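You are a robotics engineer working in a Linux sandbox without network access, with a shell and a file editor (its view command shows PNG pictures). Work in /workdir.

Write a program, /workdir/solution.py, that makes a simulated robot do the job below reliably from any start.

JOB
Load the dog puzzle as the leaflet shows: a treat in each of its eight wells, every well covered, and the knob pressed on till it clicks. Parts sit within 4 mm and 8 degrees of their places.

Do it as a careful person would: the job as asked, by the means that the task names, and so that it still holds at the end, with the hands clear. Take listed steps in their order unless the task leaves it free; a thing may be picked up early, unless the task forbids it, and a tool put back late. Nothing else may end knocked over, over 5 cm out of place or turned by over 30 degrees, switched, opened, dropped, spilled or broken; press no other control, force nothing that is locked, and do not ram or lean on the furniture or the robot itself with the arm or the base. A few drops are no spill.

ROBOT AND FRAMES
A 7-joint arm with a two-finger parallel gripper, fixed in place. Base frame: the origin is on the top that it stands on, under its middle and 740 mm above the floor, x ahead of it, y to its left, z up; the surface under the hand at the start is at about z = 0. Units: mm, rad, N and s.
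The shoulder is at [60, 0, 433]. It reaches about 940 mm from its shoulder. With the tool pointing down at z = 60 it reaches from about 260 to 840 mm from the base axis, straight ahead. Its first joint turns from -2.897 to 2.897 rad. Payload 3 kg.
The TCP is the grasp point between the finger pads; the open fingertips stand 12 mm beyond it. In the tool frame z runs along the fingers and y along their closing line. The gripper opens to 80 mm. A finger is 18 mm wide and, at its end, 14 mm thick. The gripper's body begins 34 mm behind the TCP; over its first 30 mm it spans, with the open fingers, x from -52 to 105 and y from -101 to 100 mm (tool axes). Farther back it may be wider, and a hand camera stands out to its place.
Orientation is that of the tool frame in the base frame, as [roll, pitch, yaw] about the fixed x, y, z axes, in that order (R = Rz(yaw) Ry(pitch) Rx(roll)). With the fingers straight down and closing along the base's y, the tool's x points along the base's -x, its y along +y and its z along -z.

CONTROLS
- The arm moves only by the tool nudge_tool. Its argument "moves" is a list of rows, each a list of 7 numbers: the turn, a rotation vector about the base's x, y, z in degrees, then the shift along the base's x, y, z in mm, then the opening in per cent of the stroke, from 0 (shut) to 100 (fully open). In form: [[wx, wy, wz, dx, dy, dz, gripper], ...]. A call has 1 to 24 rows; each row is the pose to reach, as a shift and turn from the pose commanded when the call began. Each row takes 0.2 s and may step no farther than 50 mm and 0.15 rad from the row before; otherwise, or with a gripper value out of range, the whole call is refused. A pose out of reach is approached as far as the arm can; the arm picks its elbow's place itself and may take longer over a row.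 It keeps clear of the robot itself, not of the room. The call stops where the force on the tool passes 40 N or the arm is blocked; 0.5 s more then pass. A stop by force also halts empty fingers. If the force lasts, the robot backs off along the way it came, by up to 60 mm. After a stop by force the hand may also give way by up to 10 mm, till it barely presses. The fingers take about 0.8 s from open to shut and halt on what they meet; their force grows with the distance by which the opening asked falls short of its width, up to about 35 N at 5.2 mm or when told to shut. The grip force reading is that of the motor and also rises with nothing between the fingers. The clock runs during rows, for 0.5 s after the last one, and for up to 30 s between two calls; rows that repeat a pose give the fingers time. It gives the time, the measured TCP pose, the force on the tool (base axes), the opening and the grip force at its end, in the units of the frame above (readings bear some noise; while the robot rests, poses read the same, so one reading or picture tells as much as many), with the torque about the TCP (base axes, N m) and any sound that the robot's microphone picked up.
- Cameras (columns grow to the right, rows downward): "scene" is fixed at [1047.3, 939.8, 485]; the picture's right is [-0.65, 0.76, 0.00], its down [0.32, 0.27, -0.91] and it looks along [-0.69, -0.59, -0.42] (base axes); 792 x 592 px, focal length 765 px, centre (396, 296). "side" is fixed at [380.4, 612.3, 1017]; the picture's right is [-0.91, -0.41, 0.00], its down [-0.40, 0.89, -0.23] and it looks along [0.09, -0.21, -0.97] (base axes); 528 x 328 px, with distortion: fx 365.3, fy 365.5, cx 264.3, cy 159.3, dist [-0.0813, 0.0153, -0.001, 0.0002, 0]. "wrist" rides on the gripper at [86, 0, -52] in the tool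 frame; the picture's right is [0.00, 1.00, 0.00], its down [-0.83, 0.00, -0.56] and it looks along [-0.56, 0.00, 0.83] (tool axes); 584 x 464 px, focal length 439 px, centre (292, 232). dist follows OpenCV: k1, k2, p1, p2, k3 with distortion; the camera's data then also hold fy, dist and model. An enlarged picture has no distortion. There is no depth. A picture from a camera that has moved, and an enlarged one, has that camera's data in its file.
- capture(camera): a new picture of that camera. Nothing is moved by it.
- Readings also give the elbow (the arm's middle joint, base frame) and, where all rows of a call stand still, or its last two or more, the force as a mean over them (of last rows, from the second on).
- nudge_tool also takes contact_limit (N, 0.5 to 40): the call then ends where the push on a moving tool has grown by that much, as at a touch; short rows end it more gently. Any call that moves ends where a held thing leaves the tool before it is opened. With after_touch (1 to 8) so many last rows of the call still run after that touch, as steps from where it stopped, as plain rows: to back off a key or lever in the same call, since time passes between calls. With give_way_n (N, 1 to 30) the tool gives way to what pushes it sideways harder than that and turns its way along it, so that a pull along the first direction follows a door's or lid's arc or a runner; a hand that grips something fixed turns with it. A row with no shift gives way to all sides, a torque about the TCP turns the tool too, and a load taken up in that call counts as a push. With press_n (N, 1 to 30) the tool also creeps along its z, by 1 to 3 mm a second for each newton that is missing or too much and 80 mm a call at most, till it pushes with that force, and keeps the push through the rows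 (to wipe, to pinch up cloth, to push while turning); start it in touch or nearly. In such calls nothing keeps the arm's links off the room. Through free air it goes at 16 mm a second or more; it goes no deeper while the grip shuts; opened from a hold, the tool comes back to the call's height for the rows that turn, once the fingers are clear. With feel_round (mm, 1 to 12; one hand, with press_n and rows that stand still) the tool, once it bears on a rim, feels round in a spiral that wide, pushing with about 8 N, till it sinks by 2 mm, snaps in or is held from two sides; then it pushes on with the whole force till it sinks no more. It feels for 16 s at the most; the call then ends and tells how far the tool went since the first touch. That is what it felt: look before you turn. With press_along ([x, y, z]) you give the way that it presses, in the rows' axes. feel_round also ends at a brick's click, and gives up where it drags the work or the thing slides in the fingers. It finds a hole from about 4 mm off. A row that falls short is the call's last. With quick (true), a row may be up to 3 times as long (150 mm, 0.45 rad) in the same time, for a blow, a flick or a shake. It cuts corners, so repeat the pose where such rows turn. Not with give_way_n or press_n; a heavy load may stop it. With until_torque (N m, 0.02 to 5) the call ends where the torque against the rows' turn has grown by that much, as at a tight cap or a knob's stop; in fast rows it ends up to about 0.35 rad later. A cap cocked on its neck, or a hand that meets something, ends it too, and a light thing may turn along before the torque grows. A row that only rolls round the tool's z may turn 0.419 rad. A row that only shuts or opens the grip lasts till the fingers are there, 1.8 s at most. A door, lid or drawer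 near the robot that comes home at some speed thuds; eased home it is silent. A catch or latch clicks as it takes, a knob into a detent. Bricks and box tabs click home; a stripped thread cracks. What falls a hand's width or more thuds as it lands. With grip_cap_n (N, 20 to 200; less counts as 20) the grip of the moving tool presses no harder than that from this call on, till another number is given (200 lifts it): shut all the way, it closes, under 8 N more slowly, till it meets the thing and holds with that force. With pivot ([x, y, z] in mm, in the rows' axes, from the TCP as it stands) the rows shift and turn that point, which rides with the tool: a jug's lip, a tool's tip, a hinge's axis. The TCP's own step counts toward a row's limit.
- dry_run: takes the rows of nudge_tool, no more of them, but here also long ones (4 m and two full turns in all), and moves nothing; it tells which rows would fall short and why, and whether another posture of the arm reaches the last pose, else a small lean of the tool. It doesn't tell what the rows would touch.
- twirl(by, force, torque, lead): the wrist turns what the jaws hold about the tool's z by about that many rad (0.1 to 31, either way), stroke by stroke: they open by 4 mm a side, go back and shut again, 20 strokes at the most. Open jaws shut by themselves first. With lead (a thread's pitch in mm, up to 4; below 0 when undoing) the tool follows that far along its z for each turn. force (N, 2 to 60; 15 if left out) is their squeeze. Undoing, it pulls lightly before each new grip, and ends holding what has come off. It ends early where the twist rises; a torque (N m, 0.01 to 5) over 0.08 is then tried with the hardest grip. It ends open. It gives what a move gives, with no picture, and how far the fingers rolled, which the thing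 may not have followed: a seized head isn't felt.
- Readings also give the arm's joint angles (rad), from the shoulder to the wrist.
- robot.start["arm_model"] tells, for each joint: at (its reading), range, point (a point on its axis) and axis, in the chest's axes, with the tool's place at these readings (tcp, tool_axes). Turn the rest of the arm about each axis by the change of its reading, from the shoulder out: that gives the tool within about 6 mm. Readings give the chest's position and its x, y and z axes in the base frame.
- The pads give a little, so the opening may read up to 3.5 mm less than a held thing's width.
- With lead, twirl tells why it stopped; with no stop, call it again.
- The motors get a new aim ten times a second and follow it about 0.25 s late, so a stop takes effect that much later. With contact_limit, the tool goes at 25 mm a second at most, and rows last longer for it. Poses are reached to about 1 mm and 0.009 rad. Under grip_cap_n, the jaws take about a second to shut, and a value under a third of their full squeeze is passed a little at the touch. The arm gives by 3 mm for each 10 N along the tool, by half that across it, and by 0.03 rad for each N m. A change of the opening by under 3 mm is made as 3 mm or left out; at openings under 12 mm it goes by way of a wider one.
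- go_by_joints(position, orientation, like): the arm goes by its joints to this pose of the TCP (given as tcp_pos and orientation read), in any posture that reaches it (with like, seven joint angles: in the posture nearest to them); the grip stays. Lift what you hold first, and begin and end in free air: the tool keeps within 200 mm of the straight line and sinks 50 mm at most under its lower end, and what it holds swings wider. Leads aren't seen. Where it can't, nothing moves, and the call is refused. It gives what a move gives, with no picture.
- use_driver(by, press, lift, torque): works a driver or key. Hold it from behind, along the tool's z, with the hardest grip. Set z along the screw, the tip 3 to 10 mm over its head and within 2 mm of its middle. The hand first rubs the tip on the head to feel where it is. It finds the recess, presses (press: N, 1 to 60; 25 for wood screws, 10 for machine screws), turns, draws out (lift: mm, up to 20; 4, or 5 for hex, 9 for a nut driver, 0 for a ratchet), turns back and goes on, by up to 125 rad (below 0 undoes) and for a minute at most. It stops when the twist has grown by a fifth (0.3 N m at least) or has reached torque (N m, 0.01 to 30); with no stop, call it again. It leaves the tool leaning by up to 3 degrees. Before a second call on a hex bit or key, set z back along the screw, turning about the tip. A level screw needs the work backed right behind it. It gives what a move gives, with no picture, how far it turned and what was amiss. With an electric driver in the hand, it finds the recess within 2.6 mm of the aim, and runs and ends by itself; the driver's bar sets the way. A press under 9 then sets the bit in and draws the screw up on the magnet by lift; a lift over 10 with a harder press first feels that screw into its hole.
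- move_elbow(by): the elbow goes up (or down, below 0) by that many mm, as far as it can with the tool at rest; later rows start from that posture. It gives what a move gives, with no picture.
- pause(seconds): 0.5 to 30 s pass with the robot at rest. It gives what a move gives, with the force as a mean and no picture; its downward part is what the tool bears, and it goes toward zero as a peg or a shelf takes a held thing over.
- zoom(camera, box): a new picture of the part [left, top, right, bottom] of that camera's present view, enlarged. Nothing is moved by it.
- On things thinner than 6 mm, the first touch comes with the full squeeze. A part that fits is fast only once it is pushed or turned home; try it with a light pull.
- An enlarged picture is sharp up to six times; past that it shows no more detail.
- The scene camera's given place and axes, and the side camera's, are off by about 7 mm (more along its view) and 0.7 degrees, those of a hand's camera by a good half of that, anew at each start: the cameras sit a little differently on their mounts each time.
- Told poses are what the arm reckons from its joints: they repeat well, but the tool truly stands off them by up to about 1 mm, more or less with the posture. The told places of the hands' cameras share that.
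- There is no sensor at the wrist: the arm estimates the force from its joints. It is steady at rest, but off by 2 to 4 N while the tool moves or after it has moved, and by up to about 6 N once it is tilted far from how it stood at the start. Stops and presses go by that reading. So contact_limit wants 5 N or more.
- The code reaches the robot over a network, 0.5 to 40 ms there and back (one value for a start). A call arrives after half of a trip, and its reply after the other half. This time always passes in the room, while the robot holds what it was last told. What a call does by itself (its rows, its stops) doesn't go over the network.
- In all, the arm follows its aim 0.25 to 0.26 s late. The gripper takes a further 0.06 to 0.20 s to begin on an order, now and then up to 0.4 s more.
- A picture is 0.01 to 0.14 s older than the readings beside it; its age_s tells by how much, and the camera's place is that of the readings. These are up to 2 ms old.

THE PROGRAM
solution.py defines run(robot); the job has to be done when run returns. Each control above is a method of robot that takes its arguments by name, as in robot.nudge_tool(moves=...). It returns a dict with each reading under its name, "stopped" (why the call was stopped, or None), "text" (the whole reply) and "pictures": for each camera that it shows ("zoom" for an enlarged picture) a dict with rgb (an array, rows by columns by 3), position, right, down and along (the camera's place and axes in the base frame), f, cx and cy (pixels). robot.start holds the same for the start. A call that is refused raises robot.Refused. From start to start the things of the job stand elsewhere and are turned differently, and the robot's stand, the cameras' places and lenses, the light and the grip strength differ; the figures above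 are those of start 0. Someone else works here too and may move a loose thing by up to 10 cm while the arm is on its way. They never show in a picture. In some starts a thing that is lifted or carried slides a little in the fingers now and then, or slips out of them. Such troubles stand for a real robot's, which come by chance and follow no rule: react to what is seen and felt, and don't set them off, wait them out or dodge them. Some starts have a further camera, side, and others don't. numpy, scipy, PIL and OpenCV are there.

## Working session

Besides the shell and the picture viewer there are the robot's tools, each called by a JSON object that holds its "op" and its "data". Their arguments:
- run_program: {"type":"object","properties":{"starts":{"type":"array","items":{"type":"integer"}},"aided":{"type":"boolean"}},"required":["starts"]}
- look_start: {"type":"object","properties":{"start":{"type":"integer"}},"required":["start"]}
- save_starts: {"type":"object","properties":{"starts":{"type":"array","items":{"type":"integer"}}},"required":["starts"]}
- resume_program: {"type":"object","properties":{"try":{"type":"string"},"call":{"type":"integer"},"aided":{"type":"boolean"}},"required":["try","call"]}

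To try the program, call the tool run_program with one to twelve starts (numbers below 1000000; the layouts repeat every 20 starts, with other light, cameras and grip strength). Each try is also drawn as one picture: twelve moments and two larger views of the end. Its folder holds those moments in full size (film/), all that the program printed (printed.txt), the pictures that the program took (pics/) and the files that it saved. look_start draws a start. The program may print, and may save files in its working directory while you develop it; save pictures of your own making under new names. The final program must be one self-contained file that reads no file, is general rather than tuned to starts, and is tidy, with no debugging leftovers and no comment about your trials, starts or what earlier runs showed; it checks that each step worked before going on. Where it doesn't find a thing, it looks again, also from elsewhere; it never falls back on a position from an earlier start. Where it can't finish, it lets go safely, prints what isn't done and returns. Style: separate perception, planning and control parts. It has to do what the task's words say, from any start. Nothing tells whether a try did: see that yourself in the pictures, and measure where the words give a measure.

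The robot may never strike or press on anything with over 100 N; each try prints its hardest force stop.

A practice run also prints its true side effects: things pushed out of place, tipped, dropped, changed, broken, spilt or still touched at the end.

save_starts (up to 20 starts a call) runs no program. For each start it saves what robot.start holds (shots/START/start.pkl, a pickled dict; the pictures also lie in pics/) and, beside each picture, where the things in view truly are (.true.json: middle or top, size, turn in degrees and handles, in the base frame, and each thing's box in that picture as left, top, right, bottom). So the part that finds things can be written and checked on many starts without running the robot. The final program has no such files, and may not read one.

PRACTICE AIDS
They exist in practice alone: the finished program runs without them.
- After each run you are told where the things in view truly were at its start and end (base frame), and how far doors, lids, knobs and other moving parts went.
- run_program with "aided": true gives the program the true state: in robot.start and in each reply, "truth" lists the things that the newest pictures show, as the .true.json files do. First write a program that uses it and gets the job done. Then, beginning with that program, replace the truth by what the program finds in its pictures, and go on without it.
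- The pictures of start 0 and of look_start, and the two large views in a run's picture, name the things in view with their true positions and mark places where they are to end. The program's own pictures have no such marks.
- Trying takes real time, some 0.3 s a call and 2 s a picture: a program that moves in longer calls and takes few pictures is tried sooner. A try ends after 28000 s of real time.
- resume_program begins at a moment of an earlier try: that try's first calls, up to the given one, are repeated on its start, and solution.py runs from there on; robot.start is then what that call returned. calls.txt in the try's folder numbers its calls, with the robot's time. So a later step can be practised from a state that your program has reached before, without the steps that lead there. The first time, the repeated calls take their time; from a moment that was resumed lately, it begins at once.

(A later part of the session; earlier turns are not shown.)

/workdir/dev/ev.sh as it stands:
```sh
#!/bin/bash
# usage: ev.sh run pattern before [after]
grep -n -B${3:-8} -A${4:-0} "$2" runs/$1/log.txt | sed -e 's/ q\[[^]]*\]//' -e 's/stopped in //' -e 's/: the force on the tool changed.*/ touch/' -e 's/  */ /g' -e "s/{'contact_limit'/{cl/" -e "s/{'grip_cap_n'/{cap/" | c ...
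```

{"op": "run_program", "data": {"starts": [49,50,53,54,55,56,57,58,59]}}

```text
start 49: the program ran to its end; ended at 673 s after 557 calls; force stops 0; side effects: none; picture: runs/018_start49/film.png
truly, at the start (base frame, mm): dog puzzle base middle [454.0, 209.0, 34.0], turned -168.0 degrees; meaty dog treat middle [559.0, 429.0, 16.0], turned 6.0 degrees; meaty dog treat middle [795.0, 157.0, 8.0], turned 39.0 degrees; meaty dog treat middle [756.0, 204.0, 8.0], turned 102.0 degrees; meaty dog treat middle [764.0, 241.0, 8.0], turned -114.0 degrees; meaty dog treat middle [701.0, 99.0, 9.0], turned 0.0 degrees; meaty dog treat middle [797.0, 348.0, 8.0], turned -13.0 degrees; meaty dog treat middle [575.0, 368.0, 16.0], turned -124.0 degrees; meaty dog treat middle [757.0, 295.0, 8.0], turned -46.0 degrees; sliding cover middle [684.0, 214.0, 22.0], turned -52.0 degrees; sliding cover middle [755.0, 410.0, 18.0], turned -22.0 degrees; stop block middle [500.0, 412.0, 24.0], turned -180.0 degrees; hiding cup middle [250.0, 170.0, 30.0], turned -180.0 degrees; hiding cup middle [250.0, 250.0, 30.0], turned -180.0 degrees; hiding cup middle [250.0, 330.0, 30.0], turned -180.0 degrees; swivel bone middle [300.0, 415.0, 15.0], turned -180.0 degrees
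truly, at the end (base frame, mm): dog puzzle base middle [454.0, 209.0, 34.0], turned -168.0 degrees; meaty dog treat middle [389.0, 256.0, 22.0], turned 5.0 degrees; meaty dog treat middle [440.0, 266.0, 22.0], turned 66.0 degrees; meaty dog treat middle [493.0, 279.0, 22.0], turned 123.0 degrees; meaty dog treat middle [559.0, 191.0, 22.0], turned -120.0 degrees; meaty dog treat middle [391.0, 187.0, 22.0], turned 112.0 degrees; meaty dog treat middle [369.0, 129.0, 22.0], turned -54.0 degrees; meaty dog treat middle [432.0, 137.0, 22.0], turned -133.0 degrees; meaty dog treat middle [487.0, 176.0, 22.0], turned -34.0 degrees; sliding cover middle [493.0, 278.0, 48.0], turned 12.0 degrees; sliding cover middle [391.0, 257.0, 48.0], turned 12.0 degrees; stop block middle [442.0, 268.0, 50.0], turned -167.0 degrees; hiding cup middle [433.0, 138.0, 56.0], turned 160.0 degrees; hiding cup middle [373.0, 124.0, 56.0], turned 146.0 degrees; hiding cup middle [391.0, 188.0, 56.0], turned 147.0 degrees; swivel bone middle [526.0, 183.0, 41.0], turned 12.0 degrees
Looking again: the stop block has moved.
The puzzle is loaded.

start 50: the program ran to its end; ended at 522 s after 468 calls; force stops 0; side effects: none; picture: runs/018_start50/film.png
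truly, at the start (base frame, mm): dog puzzle base middle [460.0, 305.0, 34.0], turned -180.0 degrees; meaty dog treat middle [690.0, 303.0, 16.0], turned -9.0 degrees; meaty dog treat middle [724.0, 216.0, 16.0], turned -16.0 degrees; meaty dog treat middle [792.0, 388.0, 8.0], turned 5.0 degrees; meaty dog treat middle [714.0, 160.0, 8.0], turned 165.0 degrees; meaty dog treat middle [782.0, 161.0, 8.0], turned -21.0 degrees; meaty dog treat middle [650.0, 320.0, 16.0], turned 157.0 degrees; meaty dog treat middle [643.0, 266.0, 16.0], turned -107.0 degrees; meaty dog treat middle [627.0, 189.0, 16.0], turned -75.0 degrees; sliding cover middle [609.0, 453.0, 22.0], turned 110.0 degrees; sliding cover middle [559.0, 164.0, 20.0], turned 178.0 degrees; stop block middle [500.0, 462.0, 24.0], turned -180.0 degrees; hiding cup middle [232.0, 226.0, 30.0], turned 69.0 degrees; hiding cup middle [250.0, 300.0, 30.0], turned -180.0 degrees; hiding cup middle [283.0, 397.0, 30.0], turned 8.0 degrees; swivel bone middle [233.0, 476.0, 15.0], turned 2.0 degrees
truly, at the end (base frame, mm): dog puzzle base middle [460.0, 305.0, 34.0], turned -180.0 degrees; meaty dog treat middle [513.0, 364.0, 22.0], turned 1.0 degrees; meaty dog treat middle [561.0, 265.0, 22.0], turned -12.0 degrees; meaty dog treat middle [389.0, 293.0, 22.0], turned -132.0 degrees; meaty dog treat middle [363.0, 239.0, 22.0], turned -164.0 degrees; meaty dog treat middle [487.0, 265.0, 22.0], turned 8.0 degrees; meaty dog treat middle [408.0, 364.0, 22.0], turned -178.0 degrees; meaty dog treat middle [424.0, 239.0, 22.0], turned -96.0 degrees; meaty dog treat middle [460.0, 364.0, 22.0], turned -50.0 degrees; sliding cover middle [513.0, 365.0, 48.0], turned -180.0 degrees; sliding cover middle [407.0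, 366.0, 48.0], turned 180.0 degrees; stop block middle [460.0, 365.0, 50.0], turned -180.0 degrees; hiding cup middle [425.0, 240.0, 56.0], turned 60.0 degrees; hiding cup middle [394.0, 297.0, 56.0], turned 166.0 degrees; hiding cup middle [364.0, 240.0, 56.0], turned -22.0 degrees; swivel bone middle [525.0, 265.0, 41.0], turned 0.0 degrees
The puzzle is loaded.

start 53: the program ran to its end; ended at 1096 s after 618 calls; force stops 0; side effects: w treat broken; w treat broken; picture: runs/018_start53/film.png
truly, at the start (base frame, mm): dog puzzle base middle [410.0, 355.0, 34.0], turned -180.0 degrees; meaty dog treat middle [722.0, 445.0, 8.0], turned 79.0 degrees; meaty dog treat middle [598.0, 267.0, 16.0], turned -52.0 degrees; meaty dog treat middle [515.0, 192.0, 8.0], turned -50.0 degrees; meaty dog treat middle [695.0, 184.0, 8.0], turned 13.0 degrees; meaty dog treat middle [668.0, 363.0, 16.0], turned 109.0 degrees; meaty dog treat middle [652.0, 460.0, 16.0], turned 176.0 degrees; meaty dog treat middle [694.0, 400.0, 8.0], turned -91.0 degrees; meaty dog treat middle [588.0, 228.0, 16.0], turned 13.0 degrees; sliding cover middle [612.0, 539.0, 22.0], turned 6.0 degrees; sliding cover middle [528.0, 521.0, 22.0], turned 166.0 degrees; stop block middle [447.0, 543.0, 24.0], turned 76.0 degrees; hiding cup middle [177.0, 268.0, 30.0], turned 15.0 degrees; hiding cup middle [200.0, 350.0, 30.0], turned 180.0 degrees; hiding cup middle [232.0, 433.0, 30.0], turned 36.0 degrees; swivel bone middle [250.0, 515.0, 15.0], turned 180.0 degrees
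truly, at the end (base frame, mm): dog puzzle base middle [410.0, 355.0, 34.0], turned 180.0 degrees; meaty dog treat middle [722.0, 445.0, 8.0], turned 79.0 degrees; meaty dog treat middle [463.0, 414.0, 22.0], turned -31.0 degrees; meaty dog treat middle [515.0, 192.0, 8.0], turned -50.0 degrees; meaty dog treat middle [437.0, 314.0, 22.0], turned 39.0 degrees; meaty dog treat middle [668.0, 363.0, 16.0], turned 108.0 degrees; meaty dog treat middle [513.0, 315.0, 22.0], turned 177.0 degrees; meaty dog treat middle [694.0, 400.0, 8.0], turned -91.0 degrees; meaty dog treat middle [588.0, 228.0, 16.0], turned 12.0 degrees; sliding cover middle [612.0, 539.0, 22.0], turned 6.0 degrees; sliding cover middle [528.0, 521.0, 22.0], turned 166.0 degrees; stop block middle [447.0, 543.0, 24.0], turned 76.0 degrees; hiding cup middle [177.0, 268.0, 30.0], turned 15.0 degrees; hiding cup middle [200.0, 350.0, 30.0], turned -180.0 degrees; hiding cup middle [232.0, 433.0, 30.0], turned 36.0 degrees; swivel bone middle [250.0, 515.0, 15.0], turned -180.0 degrees
Looking again: the treat was missed.
Looking again: the treat was missed.
Looking again: the treat was missed.
Looking again: the treat was missed.
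Looking again: the treat has moved.
Looking again: the treat has moved.
Looking again: the treat has moved.
Looking again: the treat was missed.
Looking again: the treat has moved.
Looking again: the treat was missed.
Looking again: the treat has moved.
Stopping: the treat 4 failed too often.
Not done: treat 4, treat 5, treat 6, treat 7, treat 8, left slider, right slider, stop block, cup 1, cup 2, cup 3, bone, knob

start 54: the program ran to its end; ended at 670 s after 556 calls; force stops 0; side effects: w treat broken; picture: runs/018_start54/film.png
truly, at the start (base frame, mm): dog puzzle base middle [410.0, 355.0, 34.0], turned -180.0 degrees; meaty dog treat middle [657.0, 292.0, 16.0], turned 96.0 degrees; meaty dog treat middle [584.0, 457.0, 16.0], turned 2.0 degrees; meaty dog treat middle [515.0, 228.0, 16.0], turned 51.0 degrees; meaty dog treat middle [695.0, 417.0, 8.0], turned -87.0 degrees; meaty dog treat middle [663.0, 324.0, 16.0], turned -85.0 degrees; meaty dog treat middle [722.0, 495.0, 8.0], turned -60.0 degrees; meaty dog treat middle [650.0, 211.0, 8.0], turned -130.0 degrees; meaty dog treat middle [708.0, 297.0, 8.0], turned -157.0 degrees; sliding cover middle [583.0, 228.0, 22.0], turned -86.0 degrees; sliding cover middle [629.0, 534.0, 22.0], turned 19.0 degrees; stop block middle [456.0, 555.0, 24.0], turned 80.0 degrees; hiding cup middle [200.0, 270.0, 30.0], turned -180.0 degrees; hiding cup middle [200.0, 350.0, 30.0], turned -180.0 degrees; hiding cup middle [200.0, 430.0, 30.0], turned -180.0 degrees; swivel bone middle [250.0, 515.0, 15.0], turned -180.0 degrees
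truly, at the end (base frame, mm): dog puzzle base middle [410.0, 355.0, 34.0], turned -180.0 degrees; meaty dog treat middle [459.0, 417.0, 22.0], turned 110.0 degrees; meaty dog treat middle [410.0, 415.0, 22.0], turned 3.0 degrees; meaty dog treat middle [357.0, 415.0, 22.0], turned 124.0 degrees; meaty dog treat middle [344.0, 347.0, 22.0], turned 69.0 degrees; meaty dog treat middle [437.0, 315.0, 22.0], turned -102.0 degrees; meaty dog treat middle [313.0, 288.0, 22.0], turned -2.0 degrees; meaty dog treat middle [373.0, 289.0, 22.0], turned -20.0 degrees; meaty dog treat middle [511.0, 315.0, 22.0], turned -154.0 degrees; sliding cover middle [357.0, 416.0, 48.0], turned 0.0 degrees; sliding cover middle [463.0, 415.0, 48.0], turned 0.0 degrees; stop block middle [410.0, 415.0, 50.0], turned -1.0 degrees; hiding cup middle [374.0, 290.0, 56.0], turned 164.0 degrees; hiding cup middle [313.0, 289.0, 56.0], turned 162.0 degrees; hiding cup middle [343.0, 348.0, 56.0], turned 164.0 degrees; swivel bone middle [475.0, 316.0, 41.0], turned -180.0 degrees
Looking again: the treat was missed.
The puzzle is loaded.

start 55: the program ran to its end; ended at 1296 s after 745 calls; force stops 0; side effects: w treat broken; w treat broken; w treat broken; picture: runs/018_start55/film.png
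truly, at the start (base frame, mm): dog puzzle base middle [470.0, -110.0, 34.0], turned 135.0 degrees; meaty dog treat middle [571.0, -293.0, 16.0], turned -156.0 degrees; meaty dog treat middle [642.0, -354.0, 8.0], turned -130.0 degrees; meaty dog treat middle [619.0, -253.0, 16.0], turned 57.0 degrees; meaty dog treat middle [597.0, -383.0, 8.0], turned 47.0 degrees; meaty dog treat middle [805.0, -204.0, 8.0], turned -73.0 degrees; meaty dog treat middle [421.0, -237.0, 16.0], turned -20.0 degrees; meaty dog treat middle [671.0, -264.0, 16.0], turned 140.0 degrees; meaty dog treat middle [555.0, -260.0, 16.0], turned -17.0 degrees; sliding cover middle [701.0, -150.0, 22.0], turned -176.0 degrees; sliding cover middle [687.0, -318.0, 14.0], turned -44.0 degrees; stop block middle [645.0, -17.0, 24.0], turned 178.0 degrees; hiding cup middle [262.0, -21.0, 30.0], turned 135.0 degrees; hiding cup middle [318.0, 35.0, 30.0], turned 135.0 degrees; hiding cup middle [375.0, 73.0, 30.0], turned -51.0 degrees; swivel bone middle [470.0, 117.0, 15.0], turned 135.0 degrees
truly, at the end (base frame, mm): dog puzzle base middle [470.0, -110.0, 34.0], turned 135.0 degrees; meaty dog treat middle [550.0, -105.0, 22.0], turned -140.0 degrees; meaty dog treat middle [513.0, -210.0, 22.0], turned -127.0 degrees; meaty dog treat middle [620.0, -254.0, 16.0], turned 58.0 degrees; meaty dog treat middle [597.0, -383.0, 8.0], turned 47.0 degrees; meaty dog treat middle [806.0, -203.0, 8.0], turned -71.0 degrees; meaty dog treat middle [461.0, -158.0, 22.0], turned 27.0 degrees; meaty dog treat middle [673.0, -265.0, 16.0], turned 135.0 degrees; meaty dog treat middle [513.0, -67.0, 22.0], turned 8.0 degrees; sliding cover middle [701.0, -150.0, 22.0], turned -176.0 degrees; sliding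 cover middle [687.0, -318.0, 14.0], turned -44.0 degrees; stop block middle [645.0, -17.0, 24.0], turned 178.0 degrees; hiding cup middle [262.0, -21.0, 30.0], turned 135.0 degrees; hiding cup middle [318.0, 35.0, 30.0], turned 135.0 degrees; hiding cup middle [375.0, 73.0, 30.0], turned -51.0 degrees; swivel bone middle [470.0, 117.0, 15.0], turned 135.0 degrees
Looking again: the treat was missed.
Looking again: the treat was missed.
Looking again: the treat was missed.
Looking again: the treat was missed.
Looking again: the treat was missed.
Looking again: the treat was missed.
Looking again: the treat has moved.
Looking again: the treat has moved.
Looking again: the treat was missed.
Looking again: the treat was missed.
Looking again: the treat was missed.
Looking again: the treat was missed.
Stopping: the treat 5 failed too often.
Not done: treat 5, treat 6, treat 7, treat 8, left slider, right slider, stop block, cup 1, cup 2, cup 3, bone, knob

start 56: the program ran to its end; ended at 1133 s after 663 calls; force stops 0; side effects: w treat broken; picture: runs/018_start56/film.png
truly, at the start (base frame, mm): dog puzzle base middle [460.0, 305.0, 34.0], turned -180.0 degrees; meaty dog treat middle [635.0, 135.0, 8.0], turned -157.0 degrees; meaty dog treat middle [696.0, 248.0, 16.0], turned -80.0 degrees; meaty dog treat middle [758.0, 435.0, 8.0], turned 171.0 degrees; meaty dog treat middle [642.0, 266.0, 16.0], turned 112.0 degrees; meaty dog treat middle [770.0, 299.0, 8.0], turned -168.0 degrees; meaty dog treat middle [585.0, 137.0, 8.0], turned 125.0 degrees; meaty dog treat middle [616.0, 187.0, 16.0], turned 38.0 degrees; meaty dog treat middle [674.0, 337.0, 16.0], turned -46.0 degrees; sliding cover middle [723.0, 383.0, 22.0], turned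 -89.0 degrees; sliding cover middle [634.0, 390.0, 22.0], turned 81.0 degrees; stop block middle [500.0, 462.0, 24.0], turned -180.0 degrees; hiding cup middle [250.0, 220.0, 30.0], turned -180.0 degrees; hiding cup middle [283.0, 302.0, 30.0], turned 152.0 degrees; hiding cup middle [250.0, 380.0, 30.0], turned -180.0 degrees; swivel bone middle [324.0, 488.0, 15.0], turned -118.0 degrees
truly, at the end (base frame, mm): dog puzzle base middle [460.0, 305.0, 34.0], turned -180.0 degrees; meaty dog treat middle [423.0, 239.0, 22.0], turned -102.0 degrees; meaty dog treat middle [562.0, 264.0, 22.0], turned -75.0 degrees; meaty dog treat middle [363.0, 239.0, 22.0], turned 165.0 degrees; meaty dog treat middle [461.0, 365.0, 22.0], turned 133.0 degrees; meaty dog treat middle [770.0, 298.0, 8.0], turned -168.0 degrees; meaty dog treat middle [406.0, 365.0, 22.0], turned -177.0 degrees; meaty dog treat middle [514.0, 364.0, 22.0], turned 62.0 degrees; meaty dog treat middle [487.0, 265.0, 22.0], turned -43.0 degrees; sliding cover middle [723.0, 383.0, 22.0], turned -89.0 degrees; sliding cover middle [634.0, 390.0, 22.0], turned 81.0 degrees; stop block middle [500.0, 462.0, 24.0], turned -180.0 degrees; hiding cup middle [250.0, 220.0, 30.0], turned -180.0 degrees; hiding cup middle [283.0, 302.0, 30.0], turned 152.0 degrees; hiding cup middle [250.0, 380.0, 30.0], turned -180.0 degrees; swivel bone middle [324.0, 488.0, 15.0], turned -118.0 degrees
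Looking again: the treat was missed.
Looking again: the treat has moved.
Looking again: the treat has moved.
Looking again: the treat has moved.
Looking again: the treat has moved.
Looking again: the treat has moved.
Looking again: the treat has moved.
Looking again: the treat has moved.
Looking again: the treat has moved.
Looking again: the treat has moved.
Looking again: the treat has moved.
Stopping: the treat 8 failed too often.
Not done: treat 8, left slider, right slider, stop block, cup 1, cup 2, cup 3, bone, knob

start 57: the program ran to its end; ended at 547 s after 472 calls; force stops 0; side effects: none; picture: runs/018_start57/film.png
truly, at the start (base frame, mm): dog puzzle base middle [460.0, 305.0, 34.0], turned 180.0 degrees; meaty dog treat middle [721.0, 370.0, 16.0], turned 56.0 degrees; meaty dog treat middle [619.0, 148.0, 8.0], turned 84.0 degrees; meaty dog treat middle [813.0, 170.0, 8.0], turned 150.0 degrees; meaty dog treat middle [640.0, 243.0, 16.0], turned 29.0 degrees; meaty dog treat middle [762.0, 204.0, 8.0], turned -131.0 degrees; meaty dog treat middle [620.0, 401.0, 16.0], turned 177.0 degrees; meaty dog treat middle [752.0, 328.0, 8.0], turned 129.0 degrees; meaty dog treat middle [659.0, 282.0, 16.0], turned 141.0 degrees; sliding cover middle [745.0, 433.0, 18.0], turned -58.0 degrees; sliding cover middle [692.0, 173.0, 22.0], turned -5.0 degrees; stop block middle [565.0, 519.0, 22.0], turned 177.0 degrees; hiding cup middle [250.0, 220.0, 30.0], turned 180.0 degrees; hiding cup middle [283.0, 310.0, 30.0], turned 112.0 degrees; hiding cup middle [250.0, 380.0, 30.0], turned 180.0 degrees; swivel bone middle [229.0, 460.0, 15.0], turned -163.0 degrees
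truly, at the end (base frame, mm): dog puzzle base middle [460.0, 305.0, 34.0], turned -180.0 degrees; meaty dog treat middle [562.0, 264.0, 22.0], turned 70.0 degrees; meaty dog treat middle [513.0, 365.0, 22.0], turned 143.0 degrees; meaty dog treat middle [407.0, 364.0, 22.0], turned 179.0 degrees; meaty dog treat middle [362.0, 238.0, 22.0], turned 43.0 degrees; meaty dog treat middle [487.0, 265.0, 22.0], turned -141.0 degrees; meaty dog treat middle [393.0, 297.0, 22.0], turned 177.0 degrees; meaty dog treat middle [459.0, 365.0, 22.0], turned 161.0 degrees; meaty dog treat middle [424.0, 239.0, 22.0], turned 155.0 degrees; sliding cover middle [407.0, 365.0, 48.0], turned 0.0 degrees; sliding cover middle [513.0, 365.0, 48.0], turned 0.0 degrees; stop block middle [461.0, 364.0, 50.0], turned 180.0 degrees; hiding cup middle [425.0, 239.0, 56.0], turned 163.0 degrees; hiding cup middle [364.0, 239.0, 56.0], turned 93.0 degrees; hiding cup middle [394.0, 297.0, 56.0], turned 163.0 degrees; swivel bone middle [525.0, 266.0, 41.0], turned 180.0 degrees
The puzzle is loaded.

start 58: the program ran to its end; ended at 863 s after 734 calls; force stops 0; side effects: none; picture: runs/018_start58/film.png
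truly, at the start (base frame, mm): dog puzzle base middle [460.0, 305.0, 34.0], turned -180.0 degrees; meaty dog treat middle [551.0, 154.0, 8.0], turned 0.0 degrees; meaty dog treat middle [763.0, 343.0, 8.0], turned -8.0 degrees; meaty dog treat middle [697.0, 172.0, 16.0], turned 27.0 degrees; meaty dog treat middle [790.0, 383.0, 8.0], turned 84.0 degrees; meaty dog treat middle [758.0, 188.0, 8.0], turned 49.0 degrees; meaty dog treat middle [693.0, 282.0, 16.0], turned -59.0 degrees; meaty dog treat middle [643.0, 263.0, 16.0], turned -67.0 degrees; meaty dog treat middle [740.0, 404.0, 8.0], turned 92.0 degrees; sliding cover middle [708.0, 461.0, 22.0], turned 127.0 degrees; sliding cover middle [590.0, 458.0, 22.0], turned -180.0 degrees; stop block middle [500.0, 462.0, 24.0], turned -180.0 degrees; hiding cup middle [272.0, 215.0, 30.0], turned 174.0 degrees; hiding cup middle [285.0, 310.0, 30.0], turned 9.0 degrees; hiding cup middle [260.0, 387.0, 30.0], turned 67.0 degrees; swivel bone middle [312.0, 482.0, 15.0], turned -17.0 degrees
truly, at the end (base frame, mm): dog puzzle base middle [460.0, 305.0, 34.0], turned -180.0 degrees; meaty dog treat middle [485.0, 264.0, 22.0], turned 8.0 degrees; meaty dog treat middle [512.0, 364.0, 22.0], turned 53.0 degrees; meaty dog treat middle [360.0, 241.0, 22.0], turned 69.0 degrees; meaty dog treat middle [561.0, 265.0, 22.0], turned 40.0 degrees; meaty dog treat middle [460.0, 364.0, 22.0], turned -22.0 degrees; meaty dog treat middle [408.0, 364.0, 22.0], turned -48.0 degrees; meaty dog treat middle [424.0, 239.0, 22.0], turned 169.0 degrees; sliding cover middle [513.0, 365.0, 48.0], turned 180.0 degrees; sliding cover middle [407.0, 366.0, 48.0], turned 180.0 degrees; stop block middle [461.0, 365.0, 50.0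], turned -180.0 degrees; hiding cup middle [425.0, 240.0, 56.0], turned 157.0 degrees; hiding cup middle [363.0, 240.0, 56.0], turned -7.0 degrees; hiding cup middle [393.0, 298.0, 56.0], turned 50.0 degrees; swivel bone middle [524.0, 265.0, 41.0], turned 1.0 degrees; post knob middle [524.0, 265.0, 58.0], turned 177.0 degrees
Looking again: the treat 4 can't be put in as it is held.
Looking again: the cup has moved.
Looking again: the knob would not go in.
The puzzle is loaded.

start 59: the program ran to its end; ended at 1056 s after 621 calls; force stops 0; side effects: w treat broken; w treat broken; picture: runs/018_start59/film.png
truly, at the start (base frame, mm): dog puzzle base middle [460.0, 305.0, 34.0], turned -180.0 degrees; meaty dog treat middle [602.0, 144.0, 8.0], turned 15.0 degrees; meaty dog treat middle [714.0, 370.0, 16.0], turned 116.0 degrees; meaty dog treat middle [774.0, 374.0, 8.0], turned -52.0 degrees; meaty dog treat middle [639.0, 453.0, 16.0], turned -21.0 degrees; meaty dog treat middle [758.0, 270.0, 8.0], turned -40.0 degrees; meaty dog treat middle [665.0, 176.0, 16.0], turned -28.0 degrees; meaty dog treat middle [806.0, 160.0, 8.0], turned -10.0 degrees; meaty dog treat middle [543.0, 137.0, 8.0], turned 160.0 degrees; sliding cover middle [740.0, 433.0, 18.0], turned -92.0 degrees; sliding cover middle [634.0, 377.0, 22.0], turned -6.0 degrees; stop block middle [553.0, 504.0, 24.0], turned -86.0 degrees; hiding cup middle [235.0, 194.0, 30.0], turned 17.0 degrees; hiding cup middle [269.0, 289.0, 30.0], turned -20.0 degrees; hiding cup middle [283.0, 373.0, 30.0], turned -177.0 degrees; swivel bone middle [235.0, 477.0, 15.0], turned 55.0 degrees
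truly, at the end (base frame, mm): dog puzzle base middle [460.0, 305.0, 34.0], turned -180.0 degrees; meaty dog treat middle [487.0, 265.0, 22.0], turned 42.0 degrees; meaty dog treat middle [459.0, 364.0, 22.0], turned 133.0 degrees; meaty dog treat middle [774.0, 374.0, 8.0], turned -52.0 degrees; meaty dog treat middle [639.0, 453.0, 16.0], turned -21.0 degrees; meaty dog treat middle [757.0, 271.0, 8.0], turned -40.0 degrees; meaty dog treat middle [665.0, 176.0, 16.0], turned -28.0 degrees; meaty dog treat middle [512.0, 365.0, 22.0], turned 4.0 degrees; meaty dog treat middle [562.0, 265.0, 22.0], turned -175.0 degrees; sliding cover middle [740.0, 433.0, 18.0], turned -92.0 degrees; sliding cover middle [634.0, 377.0, 22.0], turned -6.0 degrees; stop block middle [553.0, 504.0, 24.0], turned -86.0 degrees; hiding cup middle [235.0, 194.0, 30.0], turned 17.0 degrees; hiding cup middle [269.0, 289.0, 30.0], turned -20.0 degrees; hiding cup middle [283.0, 373.0, 30.0], turned -177.0 degrees; swivel bone middle [235.0, 477.0, 15.0], turned 55.0 degrees
Looking again: the treat was missed.
Looking again: the treat was missed.
Looking again: the treat was missed.
Looking again: the treat was missed.
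Looking again: the treat was missed.
Looking again: the treat has moved.
Looking again: the treat has moved.
Looking again: the treat has moved.
Looking again: the treat has moved.
Looking again: the treat has moved.
Looking again: the treat has moved.
Stopping: the treat 5 failed too often.
Not done: treat 5, treat 6, treat 7, treat 8, left slider, right slider, stop block, cup 1, cup 2, cup 3, bone, knob
```

```bash
cd /workdir && for s in 53 54 55 56 59; do echo == $s; grep "grip_cap_n': 20}" runs/018_start$s/log.txt | sed -e 's/.* w\([0-9.]*\/[0-9.]*\) q.*20}/\1/' -e 's/STOP stopped in \(row .\): the held thing left.*/LEFT(\1)/' | tr -d ' ' | tr '\n' ' '; echo; done; for s in 49 50 57 58; do echo == $s; grep "grip_cap_n': 20}" runs/018_start$s/log.txt | sed -e 's/.* w\([0-9.]*\/[0-9.]*\) q.*20}/\1/' -e 's/STOP stopped in \(row .\): the held thing left.*/LEFT(\1)/' | tr -d ' ' | tr '\n' ' '; echo; done; W=230 dev/ev.sh 018_start54 "MISHAP the treat was missed" 6 0
```

```text
== 53
20.0/0.0 15.7/9.6 19.7/0.0 15.9/5.4 20.2/0.1 11.3/44.4LEFT(row3) 20.5/0.1 14.6/0.0LEFT(row3) 19.7/0.1 15.9/6.2 20.0/0.0 16.2/0.1 20.5/0.0 10.8/43.9LEFT(row3) 19.7/0.0 15.4/3.4 19.4/0.0 15.4/0.0 
== 54
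19.9/0.1 16.0/4.8 19.9/0.0 14.2/0.1LEFT(row3) 20.3/0.1 16.0/5.7 19.9/0.0 16.0/4.5 21.1/0.1 15.6/7.5 19.6/0.1 16.0/5.1 19.9/1.4 16.0/3.8 19.9/0.0 16.0/5.7 20.1/0.0 16.0/5.2 19.9/0.1 16.1/4.1 
== 55
20.1/0.1 15.6/8.8 19.5/0.1 15.9/5.8 20.1/0.2 12.0/40.3LEFT(row3) 20.1/0.1 14.7/0.0LEFT(row3) 19.5/0.0 15.9/5.5 20.1/0.0 11.4/40.8LEFT(row3) 19.8/0.0 15.9/5.2 20.4/0.0 14.4/7.7 20.4/0.1 13.8/4.5 20.1/0.0 12.3/41.0LEFT(row3) 19.8/0.0 12.3/30.3LEFT(row3) 20.4/0.1 15.3/0.1 20.4/0.0 15.3/0.2 20.4/0.1 15.6/0.2 
== 56
21.0/0.0 15.7/8.0 19.7/0.2 16.0/5.5 20.0/0.0 16.2/4.8 20.2/0.1 15.5/3.5LEFT(row3) 19.5/0.0 15.7/8.9 19.5/0.1 16.0/5.7 21.0/0.1 11.2/40.2LEFT(row3) 20.2/0.1 16.2/5.1 
== 59
20.0/0.0 15.6/8.4 19.8/0.0 16.1/5.3 20.3/0.0 12.5/34.7LEFT(row3) 20.3/0.1 14.8/0.8LEFT(row3) 20.0/0.1 16.1/4.1 20.3/0.1 15.6/7.1 19.8/0.1 15.3/2.5 20.3/0.1 11.2/34.3LEFT(row3) 20.3/0.0 12.5/34.9LEFT(row3) 
== 49
19.9/0.1 16.3/3.5 20.3/0.1 16.1/4.8 20.1/0.1 16.0/4.6 21.1/0.0 16.0/5.5 21.1/0.0 16.0/5.2 19.9/0.0 16.0/5.1 21.7/0.1 16.1/4.0 20.1/0.1 16.0/5.5 20.1/0.2 16.0/5.0 21.1/0.0 16.0/5.2 
== 50
20.1/0.0 16.0/5.6 19.8/0.0 16.3/3.3 20.1/0.1 16.0/5.1 20.1/0.1 16.0/4.4 20.1/0.1 16.0/4.8 20.1/0.1 16.0/5.6 20.1/0.2 16.0/5.5 19.8/0.0 16.0/5.2 
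== 57
20.0/0.0 16.0/7.4 19.6/0.0 16.0/5.8 21.0/0.0 16.4/3.2 20.4/0.1 16.0/5.4 21.2/0.0 16.0/4.8 20.4/0.0 16.0/4.8 20.0/0.0 16.0/5.1 21.0/0.0 16.0/5.9 
== 58
19.9/0.0 16.4/4.1 20.3/0.1 16.0/6.6 19.9/0.0 16.4/4.9 20.3/0.1 16.0/6.0 19.9/0.0 16.4/4.5 20.3/0.0 16.4/3.8 21.1/0.1 16.0/7.8 19.9/0.1 16.0/4.6 20.3/0.2 16.4/4.4 20.3/0.0 16.0/6.4 19.9/0.0 16.4/4.2 20.3/0.0 16.4/3.9 
92- mv t94 [656.8 292.1 50.3] e[ 0.3 0.2 -0.6] 0.1 F[-0.2, 0.5, -0.8] w35.0/0.1 
93- mv t95 [656.9 292.2 50.2] e[ 0.2 0.1 -0.5] 0.1 F[-0.1, 0.5, -0.7] w35.0/0.1 {cap: 200} 
94- mv t97 [656.8 292.1 26.3] e[ 0.3 -0. 0.1] 0.1 F[-0.1, 0.0, 2.4] w35.0/0.1 {cl: 8} 
95- mv t99 [656.8 292.1 26.3] e[ 0.2 -0. 0. ] 0.1 F[-0.2, 0.0, 2.4] w19.9/0.0 {cap: 20} 
96- mv t101 [656.8 292.1 26.3] e[ 0.2 -0. 0. ] 0.1 F[-0.2, 0.0, 2.4] w14.2/0.1 {cap: 20} STOP row 3: the held thing left the tool; the commanded pose is now the measured one
97- mv t102 [657. 292.1 26.3] e[ 0. 0. -0.1] 0.0 F[-0.2, 0.0, 2.4] w34.4/0.1 {cap: 200} 
98:MISHAP the treat was missed
```

```bash
cd /workdir && head -4 runs/018_start53/calls.txt && grep -n "found treat" runs/018_start53/log.txt | head -1 | cut -c1-330 && cat > dev/grip_exp.py <<'E'
import numpy as np
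SPOTS=[(598,267,25.3),(668,363,25.3),(652,460,25.3),(588,228,25.3),(695,184,17.5)]
def run(robot):
    st={"w":34.6,"r":robot.start,"k":-1}
    def g(w,n=3,**o):
        st["w"]=w
        st["r"]=r=robot.nudge_tool(moves=[[0,0,0,0,0,0,w/0.8]]*n,**o); return r
    def ramp(ws,**o):
        st["w"]=ws[-1]
        st["r"]=r=robot.nudge_tool(moves=[[0,0,0,0,0,0,float(w)/0.8] for w in ws],**o); return r
    def mv(x=None,y=None,z=None,rz=0):
        p=np.array(st["r"]["tcp_pos"]); d=np.array([0 if v is None else v-p[i] for i,v in enumerate((x,y,z))])
        st["r"]=robot.nudge_tool(moves=[[0,0,rz*min(k,14)/14,*(d*min(k,14)/14).tolist(),st["w"]/0.8] for k in range(1,17)])
    def nxt():
        st["k"]+=1
        if st["k"]>=len(SPOTS): return False
        x,y,z=SPOTS[st["k"]]
        g(30,grip_cap_n=200)
        if st["k"]: mv(z=90); mv(x,y)
        else: mv(x,y,200,rz=90)
        mv(x,y,z); return True
    nxt()
    for name,count,fn in VARIANTS(g,ramp):
        out=[]
        for i in range(count):
            g(34.6,grip_cap_n=200); t=st["r"]["clock"]; r=fn()
            out.append(f'{r["gripper_width"]}/{r["gripper_force"]}'+("LEFT" if r["stopped"] else ""))
            if r["stopped"] or r["gripper_force"]>16 or r["gripper_force"]<1:
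                if not nxt(): print(name,*out); return
                if sum("LEFT" in o for o in out)>=LIMIT: break
        print(name,f'({r["clock"]-t:.1f}s)',*out)
    g(30); mv(z=90)
E
cat dev/grip_exp.py - > solution.py <<'E'
LIMIT=1
def VARIANTS(g,ramp): return [
 ("one nocap 15",14,lambda: g(15)),
 ("two nocap 15",14,lambda: (g(20.1),g(15))[1]),
 ("one cap 15",14,lambda: g(15,grip_cap_n=20)),
 ("two cap 14.1",14,lambda: (g(20.1,grip_cap_n=20),g(14.1,grip_cap_n=20))[1]),
 ("two cap 15",14,lambda: (g(20.1,grip_cap_n=20),g(15,grip_cap_n=20))[1])]
E
```

```text
1 3.2 s nudge_tool
2 3.2 s capture
3 4.8 s nudge_tool
4 4.8 s capture
46:found treat [514. 192.   8.] t1 0.95; [692. 400.   8.] t88 0.93; [721. 445.   8.] t2 0.92; [651. 460.  16.] t2 0.92; [694. 184.   8.] t1 0.92; [587. 228.  16.] t4 0.92; [667. 363.  15.] t2 0.89; [597. 267.  15.] t6 0.89; [349. 140.  20.] t96 0.43;
```

{"op": "resume_program", "data": {"try": "018_start53", "call": 0}}

```text
refused: call: 1 to 618 in that try
```

{"op": "resume_program", "data": {"try": "018_start53", "call": 1}}

```text
start 53: the program ran to its end; ended at 225 s after 135 calls; force stops 0; side effects: w treat broken; w treat broken; picture: runs/019_start53/film.png
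truly, at the start (base frame, mm): dog puzzle base middle [410.0, 355.0, 34.0], turned -180.0 degrees; meaty dog treat middle [722.0, 445.0, 8.0], turned 79.0 degrees; meaty dog treat middle [598.0, 267.0, 16.0], turned -52.0 degrees; meaty dog treat middle [515.0, 192.0, 8.0], turned -50.0 degrees; meaty dog treat middle [695.0, 184.0, 8.0], turned 13.0 degrees; meaty dog treat middle [668.0, 363.0, 16.0], turned 109.0 degrees; meaty dog treat middle [652.0, 460.0, 16.0], turned 176.0 degrees; meaty dog treat middle [694.0, 400.0, 8.0], turned -91.0 degrees; meaty dog treat middle [588.0, 228.0, 16.0], turned 13.0 degrees; sliding cover middle [612.0, 539.0, 22.0], turned 6.0 degrees; sliding cover middle [528.0, 521.0, 22.0], turned 166.0 degrees; stop block middle [447.0, 543.0, 24.0], turned 76.0 degrees; hiding cup middle [177.0, 268.0, 30.0], turned 15.0 degrees; hiding cup middle [200.0, 350.0, 30.0], turned 180.0 degrees; hiding cup middle [232.0, 433.0, 30.0], turned 36.0 degrees; swivel bone middle [250.0, 515.0, 15.0], turned 180.0 degrees
truly, at the end (base frame, mm): dog puzzle base middle [410.0, 355.0, 34.0], turned 180.0 degrees; meaty dog treat middle [722.0, 445.0, 8.0], turned 79.0 degrees; meaty dog treat middle [598.0, 268.0, 16.0], turned -52.0 degrees; meaty dog treat middle [515.0, 192.0, 8.0], turned -50.0 degrees; meaty dog treat middle [695.0, 184.0, 8.0], turned 13.0 degrees; meaty dog treat middle [668.0, 364.0, 16.0], turned 108.0 degrees; meaty dog treat middle [652.0, 460.0, 16.0], turned 176.0 degrees; meaty dog treat middle [694.0, 400.0, 8.0], turned -91.0 degrees; meaty dog treat middle [585.0, 224.0, 16.0], turned 15.0 degrees; sliding cover middle [612.0, 539.0, 22.0], turned 6.0 degrees; sliding cover middle [528.0, 521.0,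 22.0], turned 166.0 degrees; stop block middle [447.0, 543.0, 24.0], turned 76.0 degrees; hiding cup middle [177.0, 268.0, 30.0], turned 15.0 degrees; hiding cup middle [200.0, 350.0, 30.0], turned 180.0 degrees; hiding cup middle [232.0, 433.0, 30.0], turned 36.0 degrees; swivel bone middle [250.0, 515.0, 15.0], turned -180.0 degrees
one nocap 15 (1.3s) 16.2/4.6 16.2/4.3 16.2/4.5 16.2/4.5 16.2/4.7 16.2/4.8 16.2/4.8 16.2/4.4 16.2/3.7 16.2/4.5 16.2/4.2 16.2/4.5 16.2/4.9 16.2/4.6
two nocap 15 (2.7s) 16.2/4.8 16.2/4.4 16.2/4.0 16.2/4.7 16.2/4.7 16.2/4.5 16.2/4.3 16.2/5.0 16.2/5.3 16.2/4.6 16.2/4.1 16.2/4.4 16.2/4.8 16.2/4.4
one cap 15 (2.3s) 16.2/4.4 24.8/0.1LEFT
two cap 14.1 (3.7s) 15.4/9.2 15.7/9.0 15.4/12.0 15.7/9.9 15.7/9.1 15.7/9.3 15.4/12.5 15.7/8.9 15.7/7.9 15.7/8.5 15.7/8.9 15.7/8.6 15.4/9.6 15.7/9.2
two cap 15 (3.1s) 15.9/5.8 10.5/44.2LEFT
```

```bash
cd /workdir && cat dev/grip_exp.py - > solution.py <<'E'
LIMIT=2
def VARIANTS(g,ramp): return [
 ("two nocap 15.4",25,lambda: (g(20.1),g(15.4))[1]),
 ("two nocap 14.7",25,lambda: (g(20.1),g(14.7))[1]),
 ("one nocap 15.4",25,lambda: g(15.4)),
 ("one nocap 14.7",25,lambda: g(14.7))]
E
for s in 53 55 56 59; do echo == $s; grep -B1 "MISHAP the treat has moved" runs/018_start$s/log.txt | grep ^part | sed -e 's/  */ /g' | cut -c1-140 | head -4; done; W=170 dev/ev.sh 018_start56 "MISHAP the treat has moved" 8 | sed -n 11,19p; W=190 dev/ev.sh 018_start58 "MISHAP the treat 4" 9; W=150 dev/ev.sh 018_start58 "MISHAP the knob" 75 | grep "held\|gap\|plan\|STOP" | head -24
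```

```text
== 53
part treat [587.6 227.6 16.2] h102.5 t90.0 sc 0.46 d[-0.2 0.4 2.3] r[-99.9 42.4 99.6] [0.45, 0.24, 0.37, 0.39, 0.46] [0.52]
part treat [588.5 228.1 15.9] h0.8 t0.0 sc 0.48 d[0.9 0.5 2.1] r[0. 0. 8.1] [0.48, 0.25, 0.36, 0.37, 0.46] [0.53]
part treat [588.4 228.6 15.9] h-0.6 t0.1 sc 0.47 d[0.8 1.3 1.8] r[-0.1 -0.1 -6.6] [0.47, 0.22, 0.38, 0.37, 0.45] [0.52]
part treat [586.5 227.1 15.1] h-113.3 t90.0 sc 0.49 d[-0.4 -1.2 1.6] r[-62.2 76.4 71.3] [0.45, 0.25, 0.43, 0.49, 0.45] [0.51]
== 55
part treat [ 619.4 -253.7 16.1] h56.4 t90.0 sc 0.45 d[0.4 0.2 0.5] r[-49. 86.3 74.1] [0.44, 0.31, 0.34, 0.45, 0.38] [0.51]
part treat [ 620.8 -253.6 15.9] h0.5 t0.0 sc 0.49 d[1.5 0.2 0.2] r[-0. 0. 14.2] [0.49, 0.26, 0.38, 0.45, 0.44] [0.51]
== 56
part treat [771.1 297.3 8. ] h-5.2 t0.0 sc 0.48 d[ 1.4 -1.2 -0.4] r[-2.5 7.7 4.5] [0.48, 0.47, 0.46, 0.24, 0.4] [0.48]
part treat [768.9 299.7 8. ] h-8.1 t0.1 sc 0.37 d[-1.2 1.3 0.7] r[ -2.7 7.8 -11.2] [0.37, 0.26, 0.27, 0.33, 0.26] [0.28]
part treat [771. 297. 8.] h-0.3 t0.1 sc 0.49 d[ 1.1 -1.1 -0.6] r[-0.1 0. 5.4] [0.49, 0.47, 0.46, 0.2, 0.42] [0.5]
part treat [770.6 299.3 8. ] h166.5 t90.0 sc 0.44 d[0.4 0.6 0.9] r[ 5.1 89.9 -2.7] [0.36, 0.44, 0.43, 0.33, 0.25] [0.42]
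== 59
part treat [665.4 177.7 16.1] h165.0 t90.0 sc 0.47 d[-0. 0.8 -0.1] r[-106.2 56.1 119. ] [0.36, 0.32, 0.27, 0.43, 0.47] [0.52]
part treat [665.4 177.6 16.1] h-165.4 t90.0 sc 0.47 d[-0.2 1. 0. ] r[-106.4 23.6 100.6] [0.46, 0.33, 0.23, 0.42, 0.47] [0.52]
part treat [665.5 177.8 16.1] h177.8 t90.0 sc 0.46 d[-0.1 0.9 -0.2] r[-107.3 28.5 104.6] [0.36, 0.32, 0.24, 0.42, 0.46] [0.52]
part treat [665.5 177.7 16.1] h-143.0 t90.0 sc 0.47 d[0.1 0.8 0. ] r[-107. 28.5 104. ] [0.46, 0.32, 0.23, 0.42, 0.47] [0.51]
400- mv t418 [360.4 238.7 135.2] e[-0.1 -0. 0.7] 0.1 F[1.0, 1.2, -0.5] w27.0/0.1 
401- view 75 (real 525)
402-puzzle puzzle [458.9 304.6 33.8] h-180.0 t0.1 sc 0.95 d[ 0.2 -0.3 0.1] r[0. 0. 0.]
403-well 0.61 0.0
404-plan treat 8 [770. 298. 7.] cost 29.3/37.3 [ 23. 768. 17. 188. 3. -28.] [ 42. 445. 55. 150. -10. -17.] 34.6
405- mv t424 [767.9 297.3 97.3] e[ 0.1 -0.1 -0.3] 0.2 F[1.5, 1.7, 0.9] w34.1/0.0 
406- view 76 (real 530)
407-part treat [768.9 299.7 8. ] h-8.1 t0.1 sc 0.37 d[-1.2 1.3 0.7] r[ -2.7 7.8 -11.2] [0.37, 0.26, 0.27, 0.33, 0.26] [0.28]
408:MISHAP the treat has moved
157- mv t144 [693.2 282.4 67.7] e[-0.1 0.5 -0.1] 0.1 F[0.7, 2.2, -0.5] w16.0/6.0 
158- mv t147 [460.1 365.3 117.8] e[ 0.1 0.3 -0.1] 0.2 F[1.4, 2.3, -1.2] w16.0/5.8 
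159- view 27 (real 205)
160-held treat [-0.8 0.2 9.6] h-126.9 t179.9 sc 0.66 d[-0.9 0.2 0.4] r[-0. -0. 0.] 0.66 0.66 
161-puzzle puzzle [459.9 305.1 34.4] h179.9 t0.1 sc 0.95 d[-0.1 -0.1 0.1] r[ 0. 0. -0.]
162- mv t149 [459.9 364.2 63.8] e[0. 0.3 0.2] 0.2 F[-0.2, 0.8, 1.0] w16.0/6.8 
163- view 28 (real 207)
164-held treat [7.8 0.3 2. ] h-126.0 t166.0 sc 0.65 d[ 8.6 0.1 -7.6] r[ -0.1 -14.1 -0. ] 0.49 0.65 SLID
165-puzzle puzzle [460.1 305.2 34.2] h179.9 t0.1 sc 0.88 d[ 0.1 0.1 -0.2] r[-0. -0. 0.]
166:MISHAP the treat 4 can't be put in as it is held
784-held knob [-0.7 0.1 6.9] h-51.0 t179.9 sc 0.91 d[-0.6 0.1 -0.1] r[-0. 0. -0.] 0.91 0.91 
788-held knob [-0. 0.4 6.5] h-51.1 t179.9 sc 0.85 d[ 0.6 0.3 -0.3] r[-0. -0. -0.1] 0.85 0.89 
791- mv t728 [524. 261.9 62.2] e[ 0.3 0.2 11.6] 0.2 F[0.8, 2.4, 1.6] w23.0/36.8 {cl: 7.0} STOP row 6 touch
792-gap [0.3 0.2 9.1]
796-held knob [-0.1 0.1 6.5] h-51.1 t179.9 sc 0.91 d[-0. -0.4 0. ] r[0. 0. 0.] 0.91 0.91 
800-held knob [0. 0.6 6.2] h-51.1 t179.8 sc 0.87 d[ 0.1 0.6 -0.3] r[-0. -0. -0.] 0.87 0.9 
803- mv t734 [523.8 260.6 62.3] e[ 0.1 0.7 11.2] 0.1 F[0.2, 0.8, 0.9] w23.0/37.1 {cl: 7.0} STOP row 5 touch
804-gap [0.1 0.7 8.7]
808-held knob [-0.1 0.2 6.3] h-51.1 t179.9 sc 0.89 d[-0.1 -0.5 0. ] r[0. 0. 0.] 0.89 0.91 
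812-held knob [0. 0.1 6.1] h-51.1 t179.8 sc 0.89 d[ 0.1 -0. -0.1] r[-0. -0. -0.] 0.89 0.89 
815- mv t741 [524.7 260.4 62.5] e[ 0.2 0.2 10.9] 0.4 F[0.4, 0.7, 0.7] w23.0/37.8 {cl: 7.0} STOP row 6 touch
816-gap [0.2 0.2 8.4]
820-held knob [-0.3 0.4 6. ] h-51.1 t179.8 sc 0.91 d[-0.3 0.2 -0.1] r[-0. -0. 0.] 0.91 0.91 
824-held knob [0.3 0.2 5.8] h-51.1 t179.8 sc 0.88 d[ 0.6 -0.2 -0.2] r[-0. -0. 0.] 0.88 0.89 
827- mv t747 [521.9 260.5 62.4] e[ 0.4 0.6 10.8] 0.3 F[0.4, 1.4, 0.6] w23.0/36.6 {cl: 7.0} STOP row 6 touch
828-gap [0.4 0.6 8.3]
832-held knob [0.3 0.4 6.1] h-51.0 t179.8 sc 0.91 d[0. 0.2 0.3] r[-0. 0. 0.] 0.91 0.9 
836-held knob [0.3 0.3 5.7] h-51.0 t179.8 sc 0.88 d[-0.1 -0.1 -0.4] r[-0. -0. 0.] 0.88 0.88 
839- mv t754 [523.4 261.7 61.9] e[ 0.7 0.5 11.4] 0.4 F[-0.6, 0.9, 0.2] w23.0/37.4 {cl: 7.0} STOP row 6 touch
840-gap [0.7 0.5 8.9]
844-held knob [-0.1 -0. 5.8] h-51.0 t179.8 sc 0.89 d[-0.4 -0.3 0.1] r[0. 0. 0.] 0.89 0.89 
848-held knob [0. 0.6 5.8] h-51.0 t179.8 sc 0.88 d[ 0.2 0.7 -0. ] r[-0. -0. -0.] 0.88 0.89 
851- mv t760 [523.7 259.2 61.9] e[ 1. 0.5 11.3] 0.2 F[-0.2, 1.1, 1.2] w23.0/36.9 {cl: 7.0} STOP row 6 touch
852-gap [1. 0.5 8.8]
```

{"op": "resume_program", "data": {"try": "018_start53", "call": 1}}

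```text
start 53: the program ran to its end; ended at 311 s after 194 calls; force stops 0; side effects: w treat broken; w treat broken; picture: runs/020_start53/film.png
truly, at the start (base frame, mm): dog puzzle base middle [410.0, 355.0, 34.0], turned -180.0 degrees; meaty dog treat middle [722.0, 445.0, 8.0], turned 79.0 degrees; meaty dog treat middle [598.0, 267.0, 16.0], turned -52.0 degrees; meaty dog treat middle [515.0, 192.0, 8.0], turned -50.0 degrees; meaty dog treat middle [695.0, 184.0, 8.0], turned 13.0 degrees; meaty dog treat middle [668.0, 363.0, 16.0], turned 109.0 degrees; meaty dog treat middle [652.0, 460.0, 16.0], turned 176.0 degrees; meaty dog treat middle [694.0, 400.0, 8.0], turned -91.0 degrees; meaty dog treat middle [588.0, 228.0, 16.0], turned 13.0 degrees; sliding cover middle [612.0, 539.0, 22.0], turned 6.0 degrees; sliding cover middle [528.0, 521.0, 22.0], turned 166.0 degrees; stop block middle [447.0, 543.0, 24.0], turned 76.0 degrees; hiding cup middle [177.0, 268.0, 30.0], turned 15.0 degrees; hiding cup middle [200.0, 350.0, 30.0], turned 180.0 degrees; hiding cup middle [232.0, 433.0, 30.0], turned 36.0 degrees; swivel bone middle [250.0, 515.0, 15.0], turned 180.0 degrees
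truly, at the end (base frame, mm): dog puzzle base middle [410.0, 355.0, 34.0], turned -180.0 degrees; meaty dog treat middle [722.0, 445.0, 8.0], turned 79.0 degrees; meaty dog treat middle [598.0, 267.0, 16.0], turned -52.0 degrees; meaty dog treat middle [515.0, 192.0, 8.0], turned -50.0 degrees; meaty dog treat middle [695.0, 184.0, 8.0], turned 13.0 degrees; meaty dog treat middle [668.0, 363.0, 16.0], turned 108.0 degrees; meaty dog treat middle [653.0, 460.0, 16.0], turned 176.0 degrees; meaty dog treat middle [694.0, 400.0, 8.0], turned -91.0 degrees; meaty dog treat middle [588.0, 229.0, 16.0], turned 14.0 degrees; sliding cover middle [612.0, 539.0, 22.0], turned 6.0 degrees; sliding cover middle [528.0, 521.0, 22.0], turned 166.0 degrees; stop block middle [447.0, 543.0, 24.0], turned 76.0 degrees; hiding cup middle [177.0, 268.0, 30.0], turned 15.0 degrees; hiding cup middle [200.0, 350.0, 30.0], turned 180.0 degrees; hiding cup middle [232.0, 433.0, 30.0], turned 36.0 degrees; swivel bone middle [250.0, 515.0, 15.0], turned 180.0 degrees
two nocap 15.4 (2.7s) 16.2/4.6 16.2/4.4 16.2/4.0 16.2/4.8 16.2/4.4 16.2/4.1 16.2/4.4 16.2/4.4 16.2/4.2 16.2/4.7 16.2/4.6 16.2/3.8 16.2/4.6 16.2/5.0 16.2/4.1 16.2/4.6 16.2/4.6 16.2/4.4 16.2/4.2 16.2/4.2 16.2/4.3 16.2/4.3 16.2/4.5 16.2/4.5 16.2/4.2
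two nocap 14.7 (3.0s) 14.3/0.1LEFT 15.9/7.3 15.9/5.0 15.7/9.2 15.9/6.0 10.3/43.2LEFT
one nocap 15.4 (1.3s) 16.2/4.4 16.2/5.2 16.2/4.3 16.2/4.1 16.2/4.7 16.2/4.1 16.2/4.1 16.2/4.4 16.2/5.0 16.2/4.2 16.2/4.1 16.2/4.4 16.2/4.5 16.2/4.3 16.2/5.0 16.2/4.3 16.2/4.3 16.2/5.1 16.2/4.5 16.2/4.6 16.2/5.0 16.2/4.9 16.2/4.4 16.2/4.2 16.2/4.5
one nocap 14.7 (1.8s) 15.7/9.6 15.9/6.2 15.9/6.2 15.9/6.1 15.9/5.6 15.7/9.1 15.9/6.1 15.9/5.9 14.6/0.9LEFT 15.9/6.2 15.9/6.0 15.9/5.9 15.7/8.7 15.9/5.8 15.4/3.0LEFT
```

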